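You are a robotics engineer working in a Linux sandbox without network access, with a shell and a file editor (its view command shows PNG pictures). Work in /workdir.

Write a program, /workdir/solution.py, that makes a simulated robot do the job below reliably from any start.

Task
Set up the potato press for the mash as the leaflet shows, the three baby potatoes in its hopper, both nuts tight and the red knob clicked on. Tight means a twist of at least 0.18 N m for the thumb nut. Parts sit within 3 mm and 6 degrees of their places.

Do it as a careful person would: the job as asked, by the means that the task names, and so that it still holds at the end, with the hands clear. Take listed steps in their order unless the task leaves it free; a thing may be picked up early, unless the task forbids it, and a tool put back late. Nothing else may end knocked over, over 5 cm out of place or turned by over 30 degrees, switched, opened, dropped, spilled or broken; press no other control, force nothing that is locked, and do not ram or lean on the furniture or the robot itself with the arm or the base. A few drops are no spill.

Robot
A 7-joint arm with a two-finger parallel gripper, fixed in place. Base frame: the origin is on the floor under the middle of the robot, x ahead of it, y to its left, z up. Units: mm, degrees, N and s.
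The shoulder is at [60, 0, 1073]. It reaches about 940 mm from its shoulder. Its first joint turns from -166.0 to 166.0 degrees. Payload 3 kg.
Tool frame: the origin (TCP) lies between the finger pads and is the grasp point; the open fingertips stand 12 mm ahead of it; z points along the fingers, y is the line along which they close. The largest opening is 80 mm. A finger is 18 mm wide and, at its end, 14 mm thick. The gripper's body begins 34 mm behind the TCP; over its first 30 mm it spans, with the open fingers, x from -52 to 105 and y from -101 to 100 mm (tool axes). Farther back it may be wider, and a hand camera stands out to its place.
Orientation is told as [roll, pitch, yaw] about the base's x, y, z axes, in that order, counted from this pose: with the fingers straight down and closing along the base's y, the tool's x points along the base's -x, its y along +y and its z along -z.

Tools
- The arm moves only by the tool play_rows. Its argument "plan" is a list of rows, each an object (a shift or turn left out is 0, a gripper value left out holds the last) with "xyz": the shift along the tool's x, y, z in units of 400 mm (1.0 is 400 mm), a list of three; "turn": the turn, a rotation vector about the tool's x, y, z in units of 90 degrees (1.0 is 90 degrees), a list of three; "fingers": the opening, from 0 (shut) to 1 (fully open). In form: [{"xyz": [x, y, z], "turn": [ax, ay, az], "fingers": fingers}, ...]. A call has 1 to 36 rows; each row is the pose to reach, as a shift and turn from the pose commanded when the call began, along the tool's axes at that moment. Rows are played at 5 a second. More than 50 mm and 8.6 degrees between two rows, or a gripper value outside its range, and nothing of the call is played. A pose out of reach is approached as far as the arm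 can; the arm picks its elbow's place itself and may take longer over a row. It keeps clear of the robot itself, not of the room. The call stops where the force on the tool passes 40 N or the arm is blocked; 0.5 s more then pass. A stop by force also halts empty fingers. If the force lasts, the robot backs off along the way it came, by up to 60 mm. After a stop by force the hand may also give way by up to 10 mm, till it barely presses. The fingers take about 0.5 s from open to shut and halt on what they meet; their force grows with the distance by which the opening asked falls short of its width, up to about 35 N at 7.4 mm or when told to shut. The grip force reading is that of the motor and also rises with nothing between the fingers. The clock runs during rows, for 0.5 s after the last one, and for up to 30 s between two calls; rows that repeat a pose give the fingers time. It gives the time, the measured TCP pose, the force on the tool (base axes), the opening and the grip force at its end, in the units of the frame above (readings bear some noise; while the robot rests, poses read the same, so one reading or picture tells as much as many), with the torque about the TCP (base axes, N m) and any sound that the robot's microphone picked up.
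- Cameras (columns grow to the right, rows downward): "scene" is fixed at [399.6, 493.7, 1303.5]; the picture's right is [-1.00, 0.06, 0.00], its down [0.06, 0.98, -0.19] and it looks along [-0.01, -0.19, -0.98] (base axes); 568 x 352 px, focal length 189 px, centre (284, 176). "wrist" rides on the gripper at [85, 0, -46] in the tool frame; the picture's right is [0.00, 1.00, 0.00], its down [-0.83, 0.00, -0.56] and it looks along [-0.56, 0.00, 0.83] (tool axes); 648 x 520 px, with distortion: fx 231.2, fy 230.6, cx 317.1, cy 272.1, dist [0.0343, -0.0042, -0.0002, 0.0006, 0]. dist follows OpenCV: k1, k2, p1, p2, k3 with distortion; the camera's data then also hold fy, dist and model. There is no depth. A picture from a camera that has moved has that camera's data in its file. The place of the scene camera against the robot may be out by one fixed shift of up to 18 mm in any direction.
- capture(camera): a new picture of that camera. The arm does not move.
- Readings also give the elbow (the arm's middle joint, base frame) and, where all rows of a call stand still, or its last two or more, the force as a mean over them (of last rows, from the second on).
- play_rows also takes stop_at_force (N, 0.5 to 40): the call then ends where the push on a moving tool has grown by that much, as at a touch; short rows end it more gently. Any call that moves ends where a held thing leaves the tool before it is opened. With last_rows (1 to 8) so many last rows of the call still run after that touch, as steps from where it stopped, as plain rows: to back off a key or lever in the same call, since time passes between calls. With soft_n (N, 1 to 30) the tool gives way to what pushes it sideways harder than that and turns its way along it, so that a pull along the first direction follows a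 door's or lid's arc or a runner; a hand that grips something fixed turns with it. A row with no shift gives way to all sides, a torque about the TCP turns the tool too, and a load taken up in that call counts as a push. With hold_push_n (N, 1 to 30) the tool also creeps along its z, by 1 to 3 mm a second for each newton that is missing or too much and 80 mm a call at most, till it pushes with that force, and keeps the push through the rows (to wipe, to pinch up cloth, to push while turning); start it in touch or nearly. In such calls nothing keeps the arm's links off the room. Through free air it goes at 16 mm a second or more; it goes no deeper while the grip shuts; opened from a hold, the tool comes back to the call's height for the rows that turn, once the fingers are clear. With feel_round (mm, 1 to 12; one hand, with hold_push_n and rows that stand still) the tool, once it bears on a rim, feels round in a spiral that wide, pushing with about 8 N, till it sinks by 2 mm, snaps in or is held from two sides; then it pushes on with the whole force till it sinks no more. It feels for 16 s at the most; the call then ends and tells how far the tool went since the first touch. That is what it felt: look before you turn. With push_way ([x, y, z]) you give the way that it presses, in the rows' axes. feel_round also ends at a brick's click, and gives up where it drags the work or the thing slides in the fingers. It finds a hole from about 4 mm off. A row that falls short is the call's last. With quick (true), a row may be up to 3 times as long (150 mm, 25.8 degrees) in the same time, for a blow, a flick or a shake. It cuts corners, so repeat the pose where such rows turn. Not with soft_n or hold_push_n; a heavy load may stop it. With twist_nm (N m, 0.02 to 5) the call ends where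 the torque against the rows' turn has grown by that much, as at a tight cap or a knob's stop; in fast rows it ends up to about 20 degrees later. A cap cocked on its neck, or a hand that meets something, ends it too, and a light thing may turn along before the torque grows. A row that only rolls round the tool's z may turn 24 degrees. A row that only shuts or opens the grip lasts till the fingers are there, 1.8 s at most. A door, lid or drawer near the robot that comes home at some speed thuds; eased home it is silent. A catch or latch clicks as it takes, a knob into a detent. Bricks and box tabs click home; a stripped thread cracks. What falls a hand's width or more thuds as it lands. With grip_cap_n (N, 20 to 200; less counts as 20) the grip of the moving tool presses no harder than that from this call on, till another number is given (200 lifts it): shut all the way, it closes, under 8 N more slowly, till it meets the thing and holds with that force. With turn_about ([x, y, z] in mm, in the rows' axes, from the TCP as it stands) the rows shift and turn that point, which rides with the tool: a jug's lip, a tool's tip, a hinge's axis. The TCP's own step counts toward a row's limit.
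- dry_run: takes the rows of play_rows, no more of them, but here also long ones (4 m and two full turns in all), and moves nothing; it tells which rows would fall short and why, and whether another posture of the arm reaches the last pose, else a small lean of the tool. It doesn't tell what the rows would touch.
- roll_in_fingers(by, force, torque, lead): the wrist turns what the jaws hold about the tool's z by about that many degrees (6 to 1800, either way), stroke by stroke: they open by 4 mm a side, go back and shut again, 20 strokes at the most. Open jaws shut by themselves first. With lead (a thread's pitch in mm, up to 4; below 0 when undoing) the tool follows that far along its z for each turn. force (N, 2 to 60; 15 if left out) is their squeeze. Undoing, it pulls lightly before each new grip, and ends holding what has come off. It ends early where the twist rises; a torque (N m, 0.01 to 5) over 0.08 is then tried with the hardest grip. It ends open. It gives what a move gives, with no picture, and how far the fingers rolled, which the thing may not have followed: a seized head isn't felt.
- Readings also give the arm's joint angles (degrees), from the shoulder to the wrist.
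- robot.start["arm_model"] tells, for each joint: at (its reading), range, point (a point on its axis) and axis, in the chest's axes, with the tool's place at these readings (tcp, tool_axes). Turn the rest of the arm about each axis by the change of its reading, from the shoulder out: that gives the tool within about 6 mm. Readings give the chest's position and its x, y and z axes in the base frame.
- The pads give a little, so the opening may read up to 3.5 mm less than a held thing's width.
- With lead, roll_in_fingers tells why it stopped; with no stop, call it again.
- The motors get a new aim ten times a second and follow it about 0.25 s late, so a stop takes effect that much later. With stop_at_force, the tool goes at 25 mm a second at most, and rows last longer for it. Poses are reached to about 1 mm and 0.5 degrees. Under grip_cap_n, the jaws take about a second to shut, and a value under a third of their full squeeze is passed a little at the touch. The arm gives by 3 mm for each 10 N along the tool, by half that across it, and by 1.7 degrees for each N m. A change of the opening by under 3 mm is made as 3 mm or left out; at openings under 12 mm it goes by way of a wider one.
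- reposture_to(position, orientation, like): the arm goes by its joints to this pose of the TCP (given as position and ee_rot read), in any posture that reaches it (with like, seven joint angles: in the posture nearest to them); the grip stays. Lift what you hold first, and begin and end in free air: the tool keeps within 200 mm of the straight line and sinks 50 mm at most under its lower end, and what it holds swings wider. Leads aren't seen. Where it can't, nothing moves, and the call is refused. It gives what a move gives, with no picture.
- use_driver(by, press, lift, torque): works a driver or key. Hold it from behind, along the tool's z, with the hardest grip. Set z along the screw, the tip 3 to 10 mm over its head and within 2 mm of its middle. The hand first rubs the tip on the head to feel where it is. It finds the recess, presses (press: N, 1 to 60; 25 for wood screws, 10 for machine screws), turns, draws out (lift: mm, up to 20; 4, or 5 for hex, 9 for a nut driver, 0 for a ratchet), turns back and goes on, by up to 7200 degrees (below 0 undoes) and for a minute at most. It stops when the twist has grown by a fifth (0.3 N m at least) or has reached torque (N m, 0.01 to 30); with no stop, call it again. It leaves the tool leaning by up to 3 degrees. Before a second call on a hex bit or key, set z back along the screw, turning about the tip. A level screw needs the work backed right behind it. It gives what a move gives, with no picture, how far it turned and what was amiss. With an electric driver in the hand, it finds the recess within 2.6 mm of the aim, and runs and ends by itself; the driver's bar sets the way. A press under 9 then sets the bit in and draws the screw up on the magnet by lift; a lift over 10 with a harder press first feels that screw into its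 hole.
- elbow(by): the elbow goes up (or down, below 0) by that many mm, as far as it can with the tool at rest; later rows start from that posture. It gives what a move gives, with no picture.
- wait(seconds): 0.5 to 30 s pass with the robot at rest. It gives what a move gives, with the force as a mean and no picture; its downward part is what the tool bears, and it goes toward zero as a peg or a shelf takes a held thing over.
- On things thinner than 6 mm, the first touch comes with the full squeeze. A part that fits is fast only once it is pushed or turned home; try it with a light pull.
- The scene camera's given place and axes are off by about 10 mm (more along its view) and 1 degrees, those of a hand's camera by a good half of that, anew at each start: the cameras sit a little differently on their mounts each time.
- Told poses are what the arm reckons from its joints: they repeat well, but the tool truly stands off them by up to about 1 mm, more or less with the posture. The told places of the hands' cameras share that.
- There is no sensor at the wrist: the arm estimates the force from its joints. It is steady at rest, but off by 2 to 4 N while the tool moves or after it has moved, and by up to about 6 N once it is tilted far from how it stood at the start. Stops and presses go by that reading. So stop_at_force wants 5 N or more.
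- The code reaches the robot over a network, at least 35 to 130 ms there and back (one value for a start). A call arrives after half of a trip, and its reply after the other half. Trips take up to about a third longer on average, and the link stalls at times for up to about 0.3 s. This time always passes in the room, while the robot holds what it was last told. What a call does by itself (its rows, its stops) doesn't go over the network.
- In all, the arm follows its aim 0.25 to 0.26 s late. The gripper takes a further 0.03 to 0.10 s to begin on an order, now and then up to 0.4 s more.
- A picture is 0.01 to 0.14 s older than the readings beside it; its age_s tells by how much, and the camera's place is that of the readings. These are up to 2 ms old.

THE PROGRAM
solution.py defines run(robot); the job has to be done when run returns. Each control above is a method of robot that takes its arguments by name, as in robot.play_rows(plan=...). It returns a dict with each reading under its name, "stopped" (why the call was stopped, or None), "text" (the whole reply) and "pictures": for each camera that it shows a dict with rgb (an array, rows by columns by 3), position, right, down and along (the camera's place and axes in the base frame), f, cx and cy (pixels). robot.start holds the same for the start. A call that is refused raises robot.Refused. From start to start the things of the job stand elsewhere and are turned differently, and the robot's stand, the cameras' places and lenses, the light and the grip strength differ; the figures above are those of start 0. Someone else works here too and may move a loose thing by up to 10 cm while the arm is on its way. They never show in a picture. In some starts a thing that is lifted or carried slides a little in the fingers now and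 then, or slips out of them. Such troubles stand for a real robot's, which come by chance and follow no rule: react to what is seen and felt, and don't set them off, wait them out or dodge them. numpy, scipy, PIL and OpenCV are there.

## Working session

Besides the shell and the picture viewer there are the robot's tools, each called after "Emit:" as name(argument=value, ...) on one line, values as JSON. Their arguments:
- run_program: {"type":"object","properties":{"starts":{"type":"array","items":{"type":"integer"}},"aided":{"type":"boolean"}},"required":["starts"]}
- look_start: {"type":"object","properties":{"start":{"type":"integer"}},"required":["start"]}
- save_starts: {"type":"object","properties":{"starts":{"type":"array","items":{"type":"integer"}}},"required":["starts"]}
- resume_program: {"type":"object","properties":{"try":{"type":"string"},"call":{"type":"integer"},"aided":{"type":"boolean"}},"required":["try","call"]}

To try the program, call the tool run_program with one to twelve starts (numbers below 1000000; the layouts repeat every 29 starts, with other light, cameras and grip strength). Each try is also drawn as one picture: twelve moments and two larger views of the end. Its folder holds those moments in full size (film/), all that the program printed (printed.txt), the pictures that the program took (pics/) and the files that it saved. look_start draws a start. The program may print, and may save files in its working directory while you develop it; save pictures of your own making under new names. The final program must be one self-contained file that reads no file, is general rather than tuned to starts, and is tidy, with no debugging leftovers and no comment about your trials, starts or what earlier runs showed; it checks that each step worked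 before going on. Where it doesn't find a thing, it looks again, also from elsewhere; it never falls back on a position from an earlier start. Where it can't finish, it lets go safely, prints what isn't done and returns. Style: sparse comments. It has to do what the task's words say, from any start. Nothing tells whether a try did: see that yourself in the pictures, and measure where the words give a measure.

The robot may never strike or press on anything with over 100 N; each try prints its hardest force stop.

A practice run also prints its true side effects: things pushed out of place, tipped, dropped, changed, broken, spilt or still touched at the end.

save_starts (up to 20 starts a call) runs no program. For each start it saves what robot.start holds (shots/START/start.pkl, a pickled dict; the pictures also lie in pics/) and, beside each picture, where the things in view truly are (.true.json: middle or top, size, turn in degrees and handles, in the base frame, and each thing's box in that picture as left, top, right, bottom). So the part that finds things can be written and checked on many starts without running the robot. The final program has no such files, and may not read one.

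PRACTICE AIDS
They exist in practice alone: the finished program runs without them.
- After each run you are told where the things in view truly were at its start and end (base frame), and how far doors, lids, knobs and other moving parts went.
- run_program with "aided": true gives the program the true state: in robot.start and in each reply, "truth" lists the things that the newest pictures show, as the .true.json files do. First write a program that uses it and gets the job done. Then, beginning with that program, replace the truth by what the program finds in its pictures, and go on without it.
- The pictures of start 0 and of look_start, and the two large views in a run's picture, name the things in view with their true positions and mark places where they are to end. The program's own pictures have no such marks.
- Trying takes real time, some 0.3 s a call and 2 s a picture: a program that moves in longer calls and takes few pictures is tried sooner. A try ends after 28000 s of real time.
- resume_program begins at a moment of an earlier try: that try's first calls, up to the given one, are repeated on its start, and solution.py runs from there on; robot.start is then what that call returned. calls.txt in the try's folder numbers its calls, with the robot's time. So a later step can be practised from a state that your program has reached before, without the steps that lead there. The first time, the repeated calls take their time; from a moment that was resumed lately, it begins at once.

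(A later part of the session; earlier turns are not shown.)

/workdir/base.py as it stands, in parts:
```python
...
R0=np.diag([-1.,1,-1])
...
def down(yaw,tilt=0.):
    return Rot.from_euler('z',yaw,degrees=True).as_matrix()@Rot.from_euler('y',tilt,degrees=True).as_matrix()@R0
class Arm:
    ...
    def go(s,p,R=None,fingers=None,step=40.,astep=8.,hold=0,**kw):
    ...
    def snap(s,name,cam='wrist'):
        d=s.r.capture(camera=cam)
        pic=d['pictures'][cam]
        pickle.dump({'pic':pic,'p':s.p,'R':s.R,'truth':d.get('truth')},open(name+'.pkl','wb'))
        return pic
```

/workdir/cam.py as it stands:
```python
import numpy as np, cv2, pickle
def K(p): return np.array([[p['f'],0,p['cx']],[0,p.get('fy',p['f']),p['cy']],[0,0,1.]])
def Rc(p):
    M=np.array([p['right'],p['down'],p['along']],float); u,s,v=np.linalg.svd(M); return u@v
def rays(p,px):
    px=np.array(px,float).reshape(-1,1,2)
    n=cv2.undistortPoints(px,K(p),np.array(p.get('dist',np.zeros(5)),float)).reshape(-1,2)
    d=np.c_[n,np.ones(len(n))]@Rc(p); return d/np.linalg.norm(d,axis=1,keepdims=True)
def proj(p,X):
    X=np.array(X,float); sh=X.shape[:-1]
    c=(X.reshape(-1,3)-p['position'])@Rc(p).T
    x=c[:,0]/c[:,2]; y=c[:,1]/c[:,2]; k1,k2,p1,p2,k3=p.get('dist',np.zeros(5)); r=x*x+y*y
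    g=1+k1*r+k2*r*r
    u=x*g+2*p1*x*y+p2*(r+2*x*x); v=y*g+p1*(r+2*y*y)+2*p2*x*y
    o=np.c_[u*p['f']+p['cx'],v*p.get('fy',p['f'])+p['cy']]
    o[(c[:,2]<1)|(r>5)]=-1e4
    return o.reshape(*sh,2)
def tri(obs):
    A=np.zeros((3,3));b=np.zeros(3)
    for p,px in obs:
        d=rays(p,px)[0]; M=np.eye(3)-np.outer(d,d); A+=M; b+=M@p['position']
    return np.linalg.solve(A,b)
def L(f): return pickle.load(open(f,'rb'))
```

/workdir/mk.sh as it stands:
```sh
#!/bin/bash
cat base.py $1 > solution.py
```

View /workdir/v/a.png

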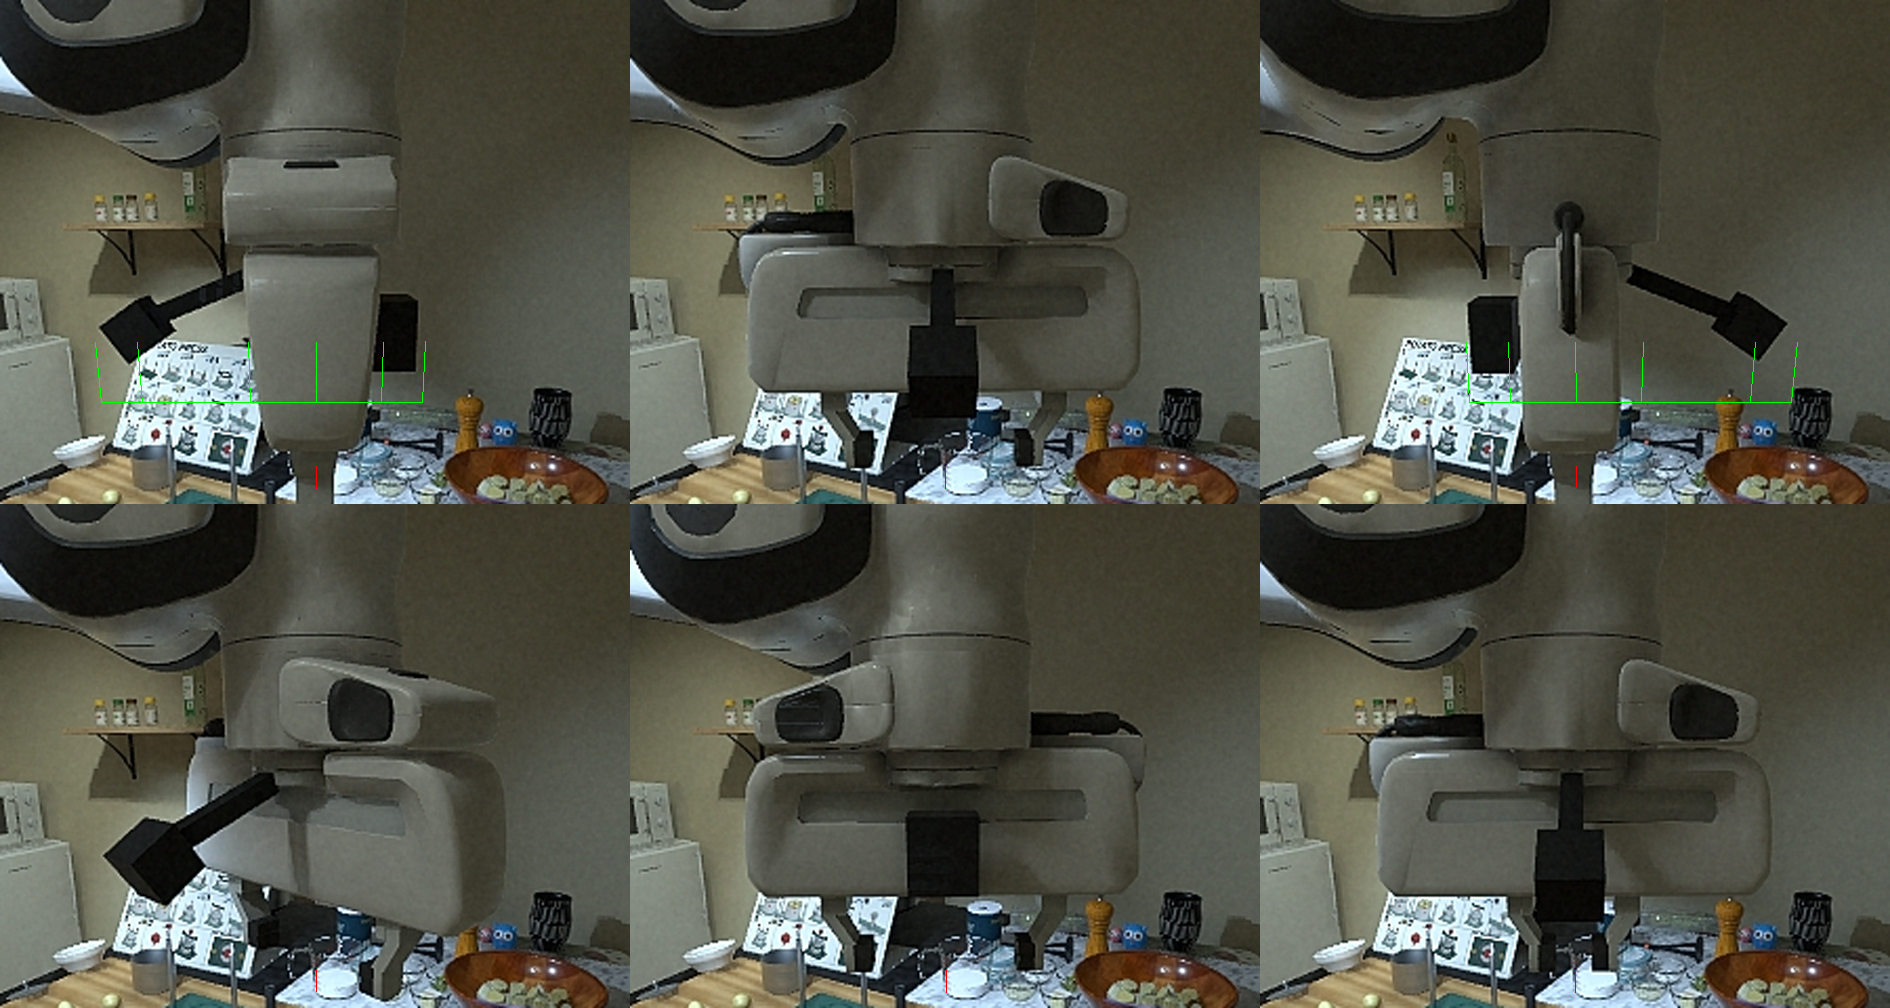

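```bash
cd /workdir; cat > e2.py <<'E'
def run(robot):
    a=Arm(robot)
    T={t['name']:t for t in robot.start['truth']}
    y=T['cross bar']['yaw']; u=np.array([np.cos(np.radians(y)),np.sin(np.radians(y)),0]); z=np.array([0,0,1.]); v=np.cross(z,u)
    S=np.array(T['steel hopper']['centre'])+194.5*u-70*v; S[2]=792
    def P(a_,b_,c_): return S+a_*u+b_*v+c_*z
    def look(T,dist,yaw,tilt):
        R=down(yaw,tilt); cam=np.array(T,float)-dist*(R@np.array([-.5619,0,.8273]))
        return cam-R@np.array([85,0,-46.]),R
    for i,uu in enumerate((330,165,0,-165,-330)):
        a.go(P(uu,-50,260),down(y+90),hold=2); a.snap('s%d'%i)
    for i,(dy,tl,T_,dist) in enumerate([(-70,0,P(0,0,60),330),(0,-22,P(0,0,130),260),(0,22,P(0,-40,60),290),(80,0,P(0,-20,60),330),(170,0,P(0,-60,60),330),(170,25,P(0,-20,60),290)]):
        p,R=look(T_,dist,y+90+dy,tl)
        if i==4: a.go((a.p+p)/2,down(y+90+125))
        d=a.go(p,R,hold=2); a.snap('c%d'%i)
        if any('reach' in k for k in d): print(i,'short')
E
./mk.sh e2.py
```

```text
(no output)
```

Emit:
run_program(starts=[2,3,15], aided=true)

```text
start 2: the program ran to its end; ended at 29 s after 23 calls; force stops 0; side effects: none; picture: runs/010_start2/film.png
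truly, at the start (base frame, mm): catch bowl middle [798.0, 503.0, 815.0], turned 93.0 degrees; black spacer middle [613.0, -62.0, 820.0], turned -22.0 degrees; black spacer middle [608.0, -3.0, 820.0], turned 35.0 degrees; hopper cradle middle [823.0, -115.0, 797.0], turned -90.0 degrees; steel hopper middle [818.0, 295.0, 829.0], turned -90.0 degrees; ricing disc middle [643.0, 517.0, 804.0], turned 35.0 degrees; boiled baby potato middle [640.0, 355.0, 806.0], turned -92.0 degrees; boiled baby potato middle [705.0, 301.0, 806.0], turned -22.0 degrees; boiled baby potato middle [657.0, 259.0, 806.0], turned 47.0 degrees; plunger middle [763.0, -265.0, 838.0], turned -90.0 degrees; cross bar middle [716.0, -105.0, 798.0], turned -90.0 degrees; guide bush middle [648.0, -155.0, 801.0], turned -90.0 degrees; thumb nut middle [648.0, -218.0, 799.0], turned -90.0 degrees; thumb nut middle [624.0, -329.0, 792.0], turned 107.0 degrees; palm knob middle [776.0, -377.0, 793.0], turned -12.0 degrees; press stand middle [748.0, 100.0, 881.0], turned -90.0 degrees
truly, at the end (base frame, mm): catch bowl middle [798.0, 503.0, 815.0], turned 93.0 degrees; black spacer middle [613.0, -62.0, 820.0], turned -22.0 degrees; black spacer middle [608.0, -3.0, 820.0], turned 35.0 degrees; hopper cradle middle [823.0, -115.0, 797.0], turned -90.0 degrees; steel hopper middle [818.0, 295.0, 829.0], turned -90.0 degrees; ricing disc middle [643.0, 517.0, 804.0], turned 35.0 degrees; boiled baby potato middle [640.0, 355.0, 806.0], turned -92.0 degrees; boiled baby potato middle [705.0, 301.0, 806.0], turned -22.0 degrees; boiled baby potato middle [657.0, 259.0, 806.0], turned 47.0 degrees; plunger middle [763.0, -265.0, 838.0], turned -90.0 degrees; cross bar middle [716.0, -105.0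, 798.0], turned -90.0 degrees; guide bush middle [648.0, -155.0, 801.0], turned -90.0 degrees; thumb nut middle [648.0, -218.0, 799.0], turned -90.0 degrees; thumb nut middle [624.0, -329.0, 792.0], turned 107.0 degrees; palm knob middle [776.0, -377.0, 793.0], turned -12.0 degrees; press stand middle [748.0, 100.0, 881.0], turned -90.0 degrees

start 3: the program ran to its end; ended at 29 s after 23 calls; force stops 0; side effects: none; picture: runs/010_start3/film.png
truly, at the start (base frame, mm): catch bowl middle [203.0, 820.0, 812.0], turned -53.0 degrees; black spacer middle [590.0, 458.0, 820.0], turned 29.0 degrees; black spacer middle [418.0, 299.0, 820.0], turned 176.0 degrees; hopper cradle middle [663.0, 359.0, 797.0], turned -45.0 degrees; steel hopper middle [370.0, 646.0, 829.0], turned -45.0 degrees; ricing disc middle [102.0, 705.0, 803.0], turned -141.0 degrees; boiled baby potato middle [201.0, 562.0, 806.0], turned -47.0 degrees; boiled baby potato middle [285.0, 570.0, 806.0], turned 23.0 degrees; boiled baby potato middle [281.0, 506.0, 806.0], turned 92.0 degrees; plunger middle [727.0, 211.0, 838.0], turned -45.0 degrees; cross bar middle [580.0, 291.0, 798.0], turned -45.0 degrees; guide bush middle [475.0, 283.0, 801.0], turned -116.0 degrees; thumb nut middle [759.0, 124.0, 787.0], turned -151.0 degrees; thumb nut middle [723.0, 69.0, 787.0], turned 127.0 degrees; palm knob middle [795.0, 280.0, 805.0], turned -45.0 degrees
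truly, at the end (base frame, mm): catch bowl middle [203.0, 820.0, 812.0], turned -53.0 degrees; black spacer middle [590.0, 458.0, 820.0], turned 29.0 degrees; black spacer middle [418.0, 299.0, 820.0], turned 176.0 degrees; hopper cradle middle [663.0, 359.0, 797.0], turned -45.0 degrees; steel hopper middle [370.0, 646.0, 829.0], turned -45.0 degrees; ricing disc middle [102.0, 705.0, 803.0], turned -141.0 degrees; boiled baby potato middle [201.0, 562.0, 806.0], turned -47.0 degrees; boiled baby potato middle [285.0, 570.0, 806.0], turned 23.0 degrees; boiled baby potato middle [281.0, 506.0, 806.0], turned 92.0 degrees; plunger middle [727.0, 211.0, 838.0], turned -45.0 degrees; cross bar middle [580.0, 291.0, 798.0], turned -45.0 degrees; guide bush middle [475.0, 283.0, 801.0], turned -116.0 degrees; thumb nut middle [759.0, 124.0, 787.0], turned -151.0 degrees; thumb nut middle [723.0, 69.0, 787.0], turned 127.0 degrees; palm knob middle [795.0, 280.0, 805.0], turned -45.0 degrees; press stand middle [458.0, 458.0, 881.0], turned -45.0 degrees

start 15: the program ran to its end; ended at 30 s after 23 calls; force stops 0; side effects: none; picture: runs/010_start15/film.png
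truly, at the start (base frame, mm): catch bowl middle [168.0, 773.0, 814.0], turned -34.0 degrees; black spacer middle [451.0, 253.0, 820.0], turned -45.0 degrees; black spacer middle [689.0, 48.0, 808.0], turned -3.0 degrees; hopper cradle middle [628.0, 324.0, 797.0], turned -45.0 degrees; steel hopper middle [334.0, 610.0, 829.0], turned -45.0 degrees; ricing disc middle [63.0, 652.0, 804.0], turned -152.0 degrees; boiled baby potato middle [166.0, 527.0, 806.0], turned -47.0 degrees; boiled baby potato middle [250.0, 534.0, 806.0], turned 23.0 degrees; boiled baby potato middle [246.0, 471.0, 806.0], turned 92.0 degrees; plunger middle [691.0, 176.0, 838.0], turned -45.0 degrees; cross bar middle [545.0, 255.0, 798.0], turned -45.0 degrees; guide bush middle [641.0, 8.0, 790.0], turned -93.0 degrees; thumb nut middle [390.0, 264.0, 799.0], turned -61.0 degrees; thumb nut middle [789.0, 154.0, 787.0], turned 67.0 degrees; palm knob middle [760.0, 244.0, 805.0], turned -45.0 degrees; press stand middle [423.0, 423.0, 881.0], turned -45.0 degrees
truly, at the end (base frame, mm): catch bowl middle [168.0, 773.0, 814.0], turned -34.0 degrees; black spacer middle [451.0, 253.0, 820.0], turned -45.0 degrees; black spacer middle [689.0, 48.0, 808.0], turned -3.0 degrees; hopper cradle middle [628.0, 324.0, 797.0], turned -45.0 degrees; steel hopper middle [334.0, 610.0, 829.0], turned -45.0 degrees; ricing disc middle [63.0, 652.0, 804.0], turned -152.0 degrees; boiled baby potato middle [166.0, 527.0, 806.0], turned -47.0 degrees; boiled baby potato middle [250.0, 534.0, 806.0], turned 23.0 degrees; boiled baby potato middle [246.0, 471.0, 806.0], turned 92.0 degrees; plunger middle [691.0, 176.0, 838.0], turned -45.0 degrees; cross bar middle [545.0, 255.0, 798.0], turned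 -45.0 degrees; guide bush middle [641.0, 8.0, 790.0], turned -93.0 degrees; thumb nut middle [390.0, 264.0, 799.0], turned -61.0 degrees; thumb nut middle [789.0, 154.0, 787.0], turned 67.0 degrees; palm knob middle [760.0, 244.0, 805.0], turned -45.0 degrees; press stand middle [423.0, 423.0, 881.0], turned -45.0 degrees
```

```bash
ls /workdir/runs
```

```text
002_start1
004_start0
005_start0
006_start0
007_start0
008_start0
009_start32
010_start15
010_start2
010_start3
```

```bash
cd /workdir; python3 - <<'E'
from cam import *
ims=[]
for s,ns in ((2,['s0','s2','s4']),(3,['s0','s4','c4']),(15,['s0','s4','c1'])):
    ims.append(np.hstack([L(f'runs/010_start{s}/{n}.pkl')['pic']['rgb'][:430,:,::-1] for n in ns]))
cv2.imwrite('v/a.png',np.vstack(ims))
E
```

```text
(no output)
```

View /workdir/v/a.png

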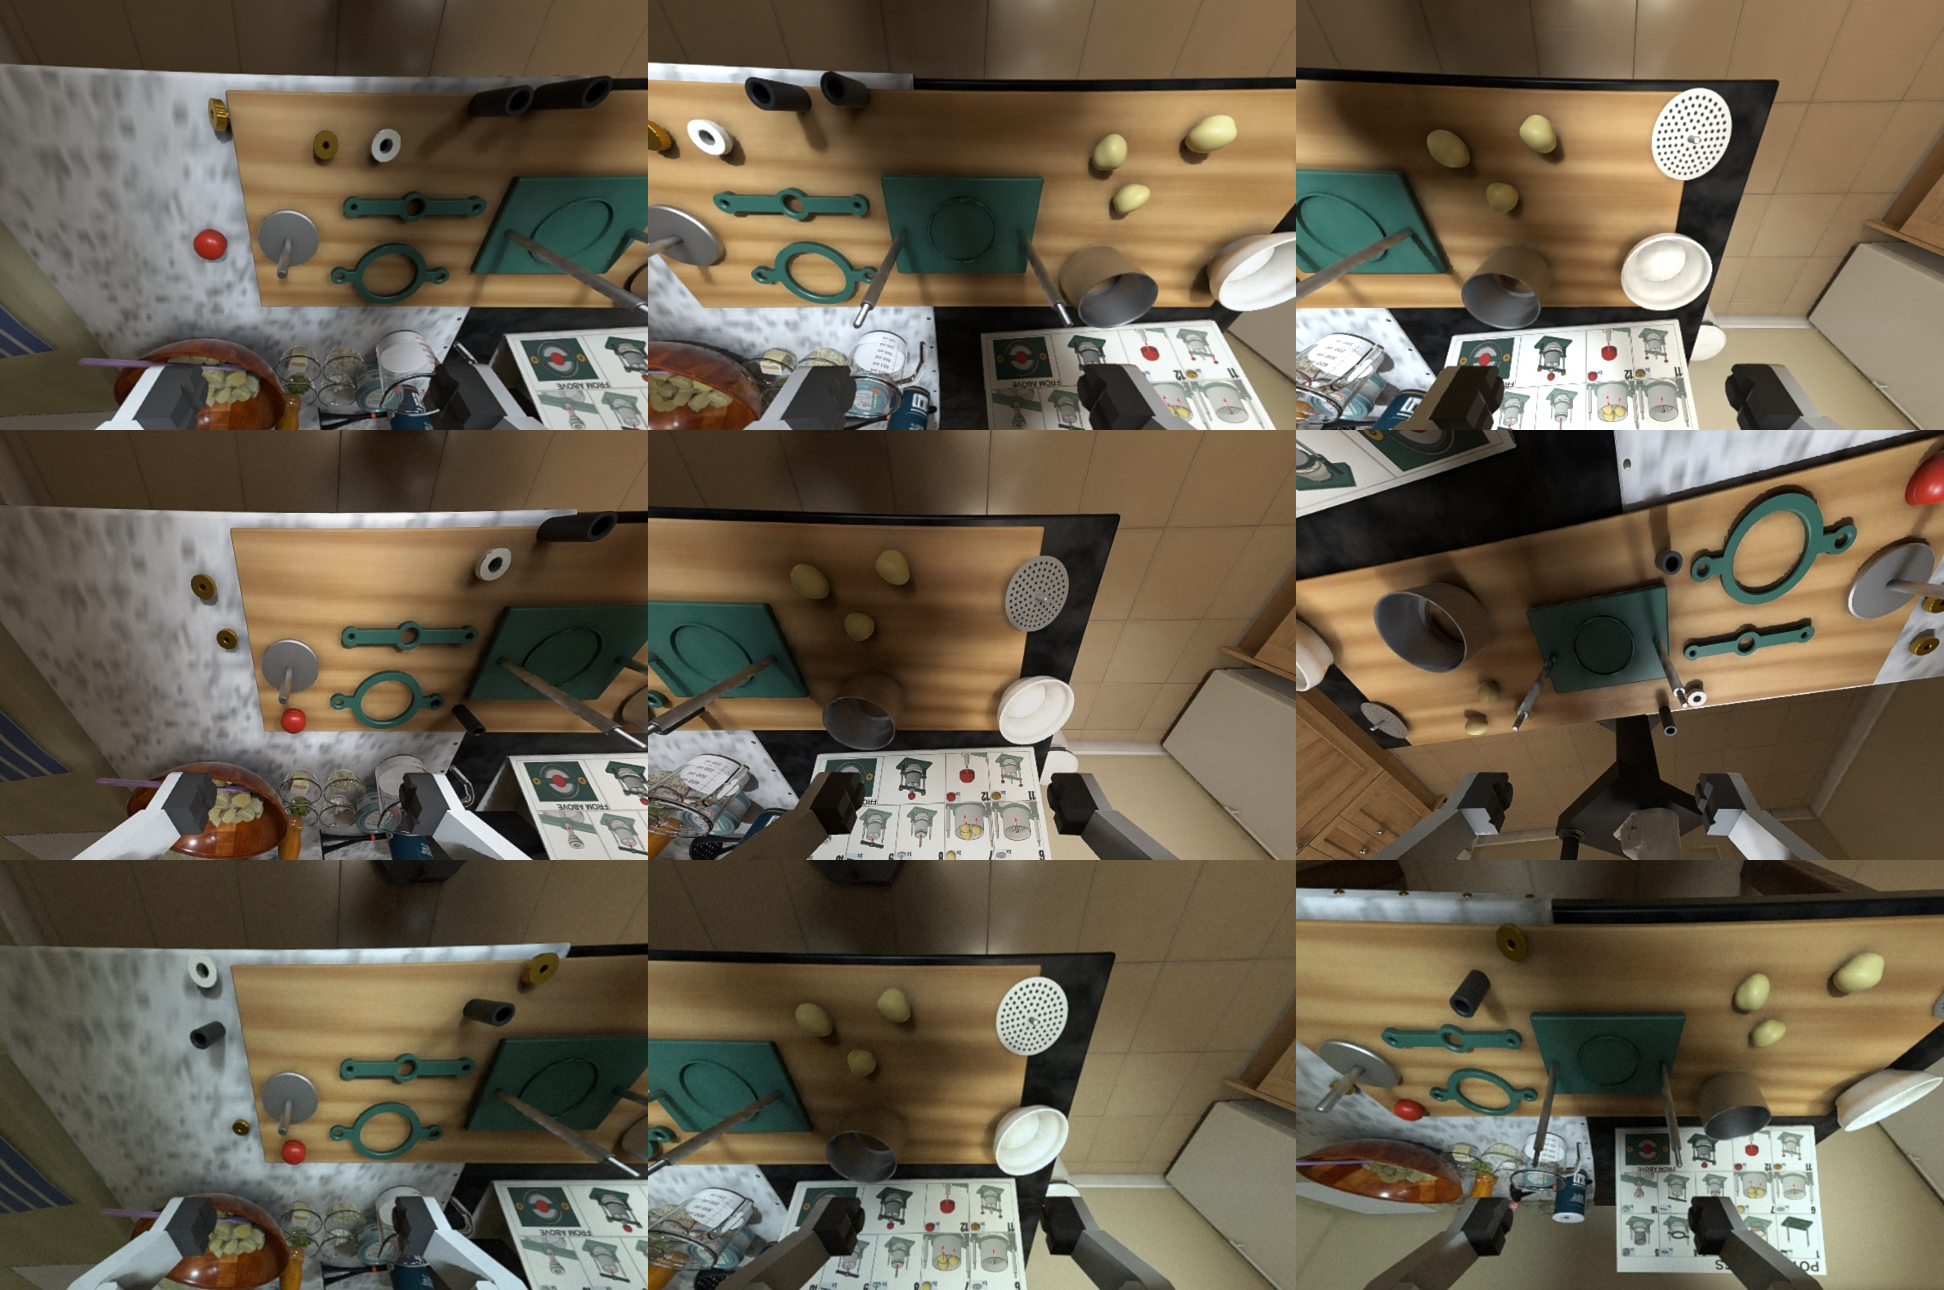

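```bash
cd /workdir; cat > cal0.py <<'E'
from cam import *
import sys,time,itertools
from scipy.spatial.transform import Rotation as Rot
from scipy.optimize import least_squares
def feats(p):
    g=cv2.cvtColor(p['rgb'],cv2.COLOR_RGB2GRAY)
    g=cv2.createCLAHE(2.0,(6,6)).apply(g)
    m=np.full(g.shape,255,np.uint8); m[450:]=0
    cv2.fillPoly(m,[np.array([[180,325],[250,325],[250,400],[190,470],[60,470]]),np.array([[460,325],[385,325],[385,400],[440,470],[580,470]])],0)
    k,d=cv2.SIFT_create(2500,contrastThreshold=0.015,enable_precise_upscale=True).detectAndCompute(g,m)
    px=np.array([x.pt for x in k])
    return px,np.sqrt(d/d.sum(1,keepdims=True))
def calib(ds,verbose=True,intr=False,jit=True):
    F=[feats(d['pic']) for d in ds]
    R=np.array([Rc(d['pic']) for d in ds]); C=np.array([d['pic']['position'] for d in ds])
    Nn=[rays(d['pic'],f[0])@r.T for d,f,r in zip(ds,F,R)]
    I,J,A,B=[],[],[],[]
    for i,j in itertools.combinations(range(len(ds)),2):
        s=F[i][1]@F[j][1].T; d=np.sqrt(np.maximum(2-2*s,0)); o=np.argpartition(d,1,axis=1)[:,:2]; r=np.arange(len(d))
        ok=(d[r,o[:,0]]<0.8*d[r,o[:,1]])&(d.argmin(0)[o[:,0]]==r)
        I+=[i]*ok.sum();J+=[j]*ok.sum();A.append(Nn[i][ok]);B.append(Nn[j][o[ok,0]])
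    I=np.array(I);J=np.array(J);A=np.vstack(A);B=np.vstack(B); n=len(ds)
    def res(x):
        Rr=np.einsum('nji,jk->nik',R,Rot.from_rotvec(x[3:6],degrees=True).as_matrix()); Cc=C+np.einsum('nji,j->ni',R,x[:3])
        a,b=A,B
        if intr: a=A*[1,1,1+x[6]/100]; b=B*[1,1,1+x[6]/100]
        if jit:
            e=x[7:].reshape(n,6); Cc=Cc+e[:,:3]; Rr=Rot.from_rotvec(e[:,3:],degrees=True).as_matrix()@Rr
        a=np.einsum('nij,nj->ni',Rr[I],a); b=np.einsum('nij,nj->ni',Rr[J],b); t=Cc[J]-Cc[I]
        na=np.cross(t,a); nb=np.cross(t,b)
        return 231*np.einsum('ni,ni->n',na,b)/np.sqrt((na**2).sum(1)+(nb**2).sum(1))
    x=np.zeros(7+6*n); sig=np.r_[6,6,6,.6,.6,.6,1,np.tile([.3,.3,.3,.05,.05,.05],n)]
    for sc in (3,1,.4):
        def f(x):
            r=res(x); return np.r_[np.sign(r)*np.sqrt(np.log1p((r/sc)**2))*sc/0.6,x/sig]
        s=least_squares(f,x,max_nfev=15); x=s.x
    r=res(x); cov=np.linalg.inv(s.jac.T@s.jac)
    if verbose: print(len(r),(abs(r)<1).sum(),'med %.2f'%np.median(abs(r[abs(r)<1])),x[:7].round(2),np.sqrt(np.diag(cov))[:7].round(2), x[7:].reshape(n,6).std(0).round(2))
    return x
if __name__=='__main__':
    np.set_printoptions(suppress=True,linewidth=200)
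    for s in (2,3,15):
        ds=[L(f'runs/010_start{s}/{n}.pkl') for n in 's0 s1 s2 s3 s4 c0 c1 c2 c3 c4 c5'.split()]
        for d in ds[:1]+ds[-1:]: print(d['R'].T@(d['pic']['position']-d['p']), (d['R'].T@d['pic']['along']), d['pic']['age_s'], d['pic']['cx'],d['pic']['dist'])
        t=time.time(); calib(ds,jit=False); calib(ds); calib(ds,intr=True); print(time.time()-t)
    ds=[L(f'runs/007_start0/{n}.pkl') for n in 'bowl0 bowl1 disc0 hop0 hop1 stand0 stand1 stand2 stand3 bar0 bar1 crad0 crad1 plun0 plun1'.split()]
    calib(ds)
E
python3 cal0.py
```

```text
[ 86.2  -0.3 -47.7] [-0.5615  0.0003  0.8274] 0.029 317.1 [ 0.0343 -0.0042 -0.0002  0.0006  0.    ]
[ 85.76273533   0.58034259 -47.94858112] [-0.56385142 -0.00135943  0.82585365] 0.046 317.1 [ 0.0343 -0.0042 -0.0002  0.0006  0.    ]
3346 1515 med 0.17 [-2.28  2.31 15.04  0.41  1.16 -0.1   0.  ] [0.22 0.28 0.33 0.03 0.03 0.02 1.  ] [0. 0. 0. 0. 0. 0.]
3346 1524 med 0.15 [-2.37  2.68 14.59  0.43  1.17 -0.1  -0.  ] [0.28 0.46 0.75 0.05 0.04 0.05 1.  ] [0.04 0.05 0.08 0.01 0.02 0.01]
3346 1522 med 0.15 [-2.33  2.68 14.79  0.43  1.16 -0.1  -0.08] [0.29 0.46 0.89 0.05 0.04 0.05 0.18] [0.04 0.05 0.08 0.01 0.02 0.01]
10.585405588150024
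[ 85.29087273   0.28071272 -47.65079464] [-0.56295355  0.00044696  0.82642076] 0.023 317.1 [ 0.0343 -0.0042 -0.0002  0.0006  0.    ]
[ 86.76882225  -0.38415414 -47.47666702] [-0.5628338   0.00032946  0.82649478] 0.023 317.1 [ 0.0343 -0.0042 -0.0002  0.0006  0.    ]
3360 1521 med 0.17 [ 3.4   3.5  -1.68 -0.34  0.32 -0.3   0.  ] [0.23 0.35 0.35 0.04 0.03 0.02 1.  ] [0. 0. 0. 0. 0. 0.]
3360 1516 med 0.16 [ 3.34  3.44 -2.02 -0.38  0.32 -0.26 -0.  ] [0.29 0.47 0.79 0.05 0.04 0.05 1.  ] [0.04 0.04 0.06 0.01 0.01 0.01]
3360 1523 med 0.16 [ 3.34  3.68 -0.88 -0.33  0.32 -0.26 -0.28] [0.29 0.49 1.25 0.06 0.04 0.05 0.25] [0.05 0.04 0.06 0.01 0.01 0.01]
12.851040840148926
[ 86.49191828   0.05808325 -47.74929003] [-0.56161497  0.00073702  0.82742103] 0.036 317.1 [ 0.0343 -0.0042 -0.0002  0.0006  0.    ]
[ 85.54103863   0.23856501 -47.83057387] [-0.56221916 -0.0016633   0.82691905] 0.046 317.1 [ 0.0343 -0.0042 -0.0002  0.0006  0.    ]
3967 1914 med 0.19 [ 7.08  5.77 -6.06  0.19 -0.17  0.15  0.  ] [0.22 0.32 0.32 0.04 0.03 0.02 1.  ] [0. 0. 0. 0. 0. 0.]
3967 1922 med 0.16 [ 6.87  5.26 -5.98  0.14 -0.17  0.21 -0.  ] [0.27 0.5  0.75 0.05 0.04 0.05 1.  ] [0.07 0.06 0.09 0.02 0.02 0.01]
3967 1922 med 0.16 [ 6.89  5.38 -5.36  0.16 -0.17  0.21 -0.16] [0.27 0.52 1.12 0.06 0.04 0.05 0.23] [0.06 0.06 0.09 0.02 0.02 0.01]
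18.37656855583191
4828 1847 med 0.16 [  3.34  -1.26 -15.41   0.26  -0.24   0.33  -0.  ] [1.13 0.56 0.52 0.08 0.05 0.07 1.  ] [0.08 0.08 0.1  0.01 0.01 0.01]
```

```bash
cd /workdir; cat > e3.py <<'E'
def run(robot):
    np.set_printoptions(suppress=True,precision=2,linewidth=200)
    a=Arm(robot); log=[]
    def rec(tag,d):
        c=d['pictures'].get('wrist')
        log.append((tag,{k:v for k,v in d.items() if k not in('pictures','truth')},None if c is None else {k:v for k,v in c.items() if k!='rgb'}))
    rec('start',robot.start)
    P=np.array([500,400,1040.])
    for k,(p,R) in enumerate([(P,down(45)),(P+[50,-100,0],down(135)),(P+[0,0,20],down(200)),(P,down(45))]):
        rec('go',a.go(p,R))
        rec('cap',robot.capture(camera='wrist'))
        rec('wait',robot.wait(seconds=1))
        rec('cap',robot.capture(camera='wrist'))
    for k in range(12):
        rec('step',robot.play_rows(plan=[{'xyz':[(0.3 if k<6 else -0.3)/400,0,0]}]))
        rec('cap',robot.capture(camera='wrist'))
    pickle.dump(log,open('log.pkl','wb'))
E
./mk.sh e3.py
```

```text
(no output)
```

Emit:
run_program(starts=[0], aided=true)

```text
start 0: the program ran to its end; ended at 29 s after 40 calls; force stops 0; side effects: none; picture: runs/011_start0/film.png
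truly, at the start (base frame, mm): catch bowl middle [366.0, 713.0, 815.0], turned -45.0 degrees; black spacer middle [593.0, 253.0, 820.0], turned -45.0 degrees; black spacer middle [574.0, 219.0, 820.0], turned -150.0 degrees; hopper cradle middle [769.0, 324.0, 797.0], turned -45.0 degrees; steel hopper middle [476.0, 610.0, 829.0], turned -45.0 degrees; ricing disc middle [217.0, 674.0, 804.0], turned 2.0 degrees; boiled baby potato middle [307.0, 527.0, 806.0], turned -47.0 degrees; boiled baby potato middle [392.0, 534.0, 806.0], turned 23.0 degrees; boiled baby potato middle [388.0, 471.0, 806.0], turned 92.0 degrees; plunger middle [833.0, 175.0, 838.0], turned -45.0 degrees; cross bar middle [687.0, 255.0, 798.0], turned -45.0 degrees; guide bush middle [706.0, 439.0, 801.0], turned -69.0 degrees; thumb nut middle [718.0, 127.0, 799.0], turned -45.0 degrees; thumb nut middle [817.0, 45.0, 787.0], turned -96.0 degrees; palm knob middle [902.0, 244.0, 805.0], turned -45.0 degrees; press stand middle [564.0, 423.0, 881.0], turned -45.0 degrees
truly, at the end (base frame, mm): catch bowl middle [366.0, 713.0, 815.0], turned -45.0 degrees; black spacer middle [593.0, 253.0, 820.0], turned -45.0 degrees; black spacer middle [574.0, 219.0, 820.0], turned -150.0 degrees; hopper cradle middle [769.0, 324.0, 797.0], turned -45.0 degrees; steel hopper middle [476.0, 610.0, 829.0], turned -45.0 degrees; ricing disc middle [217.0, 674.0, 804.0], turned 2.0 degrees; boiled baby potato middle [307.0, 527.0, 806.0], turned -47.0 degrees; boiled baby potato middle [392.0, 534.0, 806.0], turned 23.0 degrees; boiled baby potato middle [388.0, 471.0, 806.0], turned 92.0 degrees; plunger middle [833.0, 175.0, 838.0], turned -45.0 degrees; cross bar middle [687.0, 255.0, 798.0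], turned -45.0 degrees; guide bush middle [706.0, 439.0, 801.0], turned -69.0 degrees; thumb nut middle [718.0, 127.0, 799.0], turned -45.0 degrees; palm knob middle [902.0, 244.0, 805.0], turned -45.0 degrees; press stand middle [564.0, 423.0, 881.0], turned -45.0 degrees; long pastry board middle [564.0, 423.0, 786.0], turned -45.0 degrees
```

```bash
cd /workdir; cat > kin.py <<'E'
import numpy as np
from scipy.spatial.transform import Rotation as Rot
def fk(m,q):
    R=np.eye(3); t=np.zeros(3)
    for a,p,d in zip(m['axis'],m['point'],np.array(q)-m['at']):
        a=np.array(a)/np.linalg.norm(a); r=Rot.from_rotvec(a*d,degrees=True).as_matrix(); p=np.array(p)
        t=t+R@(p-r@p); R=R@r
    return R@m['tcp']+t+[0,0,1073],R@np.array(m['tool_axes']).T
E
python3 - <<'E'
from cam import *; from base import *; from kin import *
import glob
np.set_printoptions(suppress=True,precision=2,linewidth=200)
log=L(sorted(glob.glob('runs/*/log.pkl'))[-1]); m=log[0][1]['arm_model']
for tag,d,c in log:
    s=''
    if c:
        A=np.array([[0,1,0],[-.8273,0,-.5619],[-.5619,0,.8273]]); R=Rc(c).T@A
        s=f"{c['position']-R@[85,0,-46]} {Rot.from_matrix(R@R0).as_euler('xyz',degrees=True)}"
    if 'position' in d: print(tag,d['time_s'],d['position'],d['ee_rot'],fk(m,d['joint angles'])[0],s)
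    else: print(tag,s,list(d))
E
```

```text
start 0.0 [371.3, 312.0, 1082.2] [0.0, 0.0, 0.0] [ 371.5   311.99 1082.19] [ 371.91  311.37 1082.4 ] [ 0.06 -0.    0.01]
go 1.9 [500.6, 399.7, 1039.8] [0.0, -0.1, 45.1] [ 500.32  399.61 1040.4 ] 
cap [ 500.94  399.24 1040.22] [ 0.06 -0.15 45.02] ['stopped', 'text', 'taken']
wait 3.6 [500.4, 399.5, 1039.8] [0.0, -0.1, 44.9] [ 500.59  399.85 1040.55] 
cap [ 500.65  399.06 1040.25] [ 0.05 -0.17 44.92] ['stopped', 'text', 'taken']
go 6.6 [549.5, 300.0, 1040.4] [0.1, -0.2, 135.0] [ 549.6   300.31 1039.8 ] 
cap [ 549.38  299.85 1040.46] [  0.1   -0.31 134.88] ['stopped', 'text', 'taken']
wait 8.2 [549.4, 300.2, 1040.3] [0.2, -0.2, 134.7] [ 549.41  299.92 1039.65] 
cap [ 549.27  300.1  1040.31] [  0.13  -0.28 134.71] ['stopped', 'text', 'taken']
go 10.6 [499.6, 400.8, 1059.3] [0.5, -0.1, -159.9] [ 499.54  401.26 1059.46] 
cap [ 499.53  400.22 1059.48] [   0.36   -0.12 -160.  ] ['stopped', 'text', 'taken']
wait 12.3 [499.8, 400.4, 1059.5] [0.4, -0.1, -160.1] [ 499.82  400.13 1058.65] 
cap [ 499.68  399.82 1059.44] [   0.34   -0.09 -160.13] ['stopped', 'text', 'taken']
go 17.0 [500.4, 399.3, 1039.7] [0.2, -0.5, 44.5] [ 500.83  399.56 1040.44] 
cap [ 500.79  398.88 1039.86] [ 0.26 -0.58 44.53] ['stopped', 'text', 'taken']
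wait 18.6 [500.1, 399.6, 1039.8] [0.2, -0.5, 44.7] [ 500.56  399.32 1040.28] 
cap [ 500.48  399.19 1040.06] [ 0.26 -0.58 44.72] ['stopped', 'text', 'taken']
step 19.4 [500.1, 399.6, 1039.8] [0.2, -0.5, 44.7] [ 500.56  399.32 1040.28] 
cap [ 500.48  399.19 1039.95] [ 0.26 -0.58 44.72] ['stopped', 'text', 'taken']
step 20.2 [500.1, 399.6, 1039.8] [0.2, -0.5, 44.7] [ 500.56  399.32 1040.28] 
cap [ 500.48  399.19 1039.95] [ 0.26 -0.58 44.72] ['stopped', 'text', 'taken']
step 21.1 [499.2, 398.8, 1039.9] [0.2, -0.5, 44.7] [ 499.21  398.07 1039.29] 
cap [ 499.7   398.37 1040.06] [ 0.26 -0.58 44.71] ['stopped', 'text', 'taken']
step 22.0 [499.2, 398.8, 1039.9] [0.2, -0.5, 44.7] [ 499.63  398.46 1040.09] 
cap [ 499.7   398.37 1039.95] [ 0.26 -0.57 44.7 ] ['stopped', 'text', 'taken']
step 22.8 [499.2, 398.8, 1039.9] [0.2, -0.5, 44.7] [ 499.63  398.46 1040.09] 
cap [ 499.7   398.37 1040.05] [ 0.26 -0.58 44.7 ] ['stopped', 'text', 'taken']
step 23.6 [499.2, 398.8, 1039.9] [0.2, -0.5, 44.7] [ 499.63  398.46 1040.09] 
cap [ 499.7   398.37 1040.05] [ 0.26 -0.57 44.7 ] ['stopped', 'text', 'taken']
step 24.4 [499.3, 398.8, 1039.9] [0.2, -0.5, 44.7] [ 499.63  398.46 1040.09] 
cap [ 499.7   398.37 1040.05] [ 0.26 -0.57 44.7 ] ['stopped', 'text', 'taken']
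step 25.3 [499.2, 398.8, 1039.9] [0.2, -0.5, 44.7] [ 499.63  398.46 1040.09] 
cap [ 499.7   398.37 1040.05] [ 0.26 -0.57 44.7 ] ['stopped', 'text', 'taken']
step 26.1 [499.2, 398.8, 1039.9] [0.2, -0.5, 44.7] [ 499.63  398.46 1040.09] 
cap [ 499.7   398.37 1040.05] [ 0.26 -0.57 44.7 ] ['stopped', 'text', 'taken']
step 26.9 [499.2, 398.8, 1039.9] [0.2, -0.5, 44.7] [ 499.63  398.46 1040.09] 
cap [ 499.7   398.37 1040.05] [ 0.26 -0.57 44.7 ] ['stopped', 'text', 'taken']
step 27.7 [499.9, 399.3, 1040.1] [0.2, -0.5, 44.7] [ 499.48  399.73 1040.51] 
cap [ 499.97  398.91 1040.47] [ 0.29 -0.59 44.72] ['stopped', 'text', 'taken']
step 28.6 [499.9, 399.3, 1040.1] [0.2, -0.5, 44.7] [ 499.48  399.73 1040.51] 
cap [ 499.97  398.91 1040.47] [ 0.29 -0.59 44.72] ['stopped', 'text', 'taken']
```

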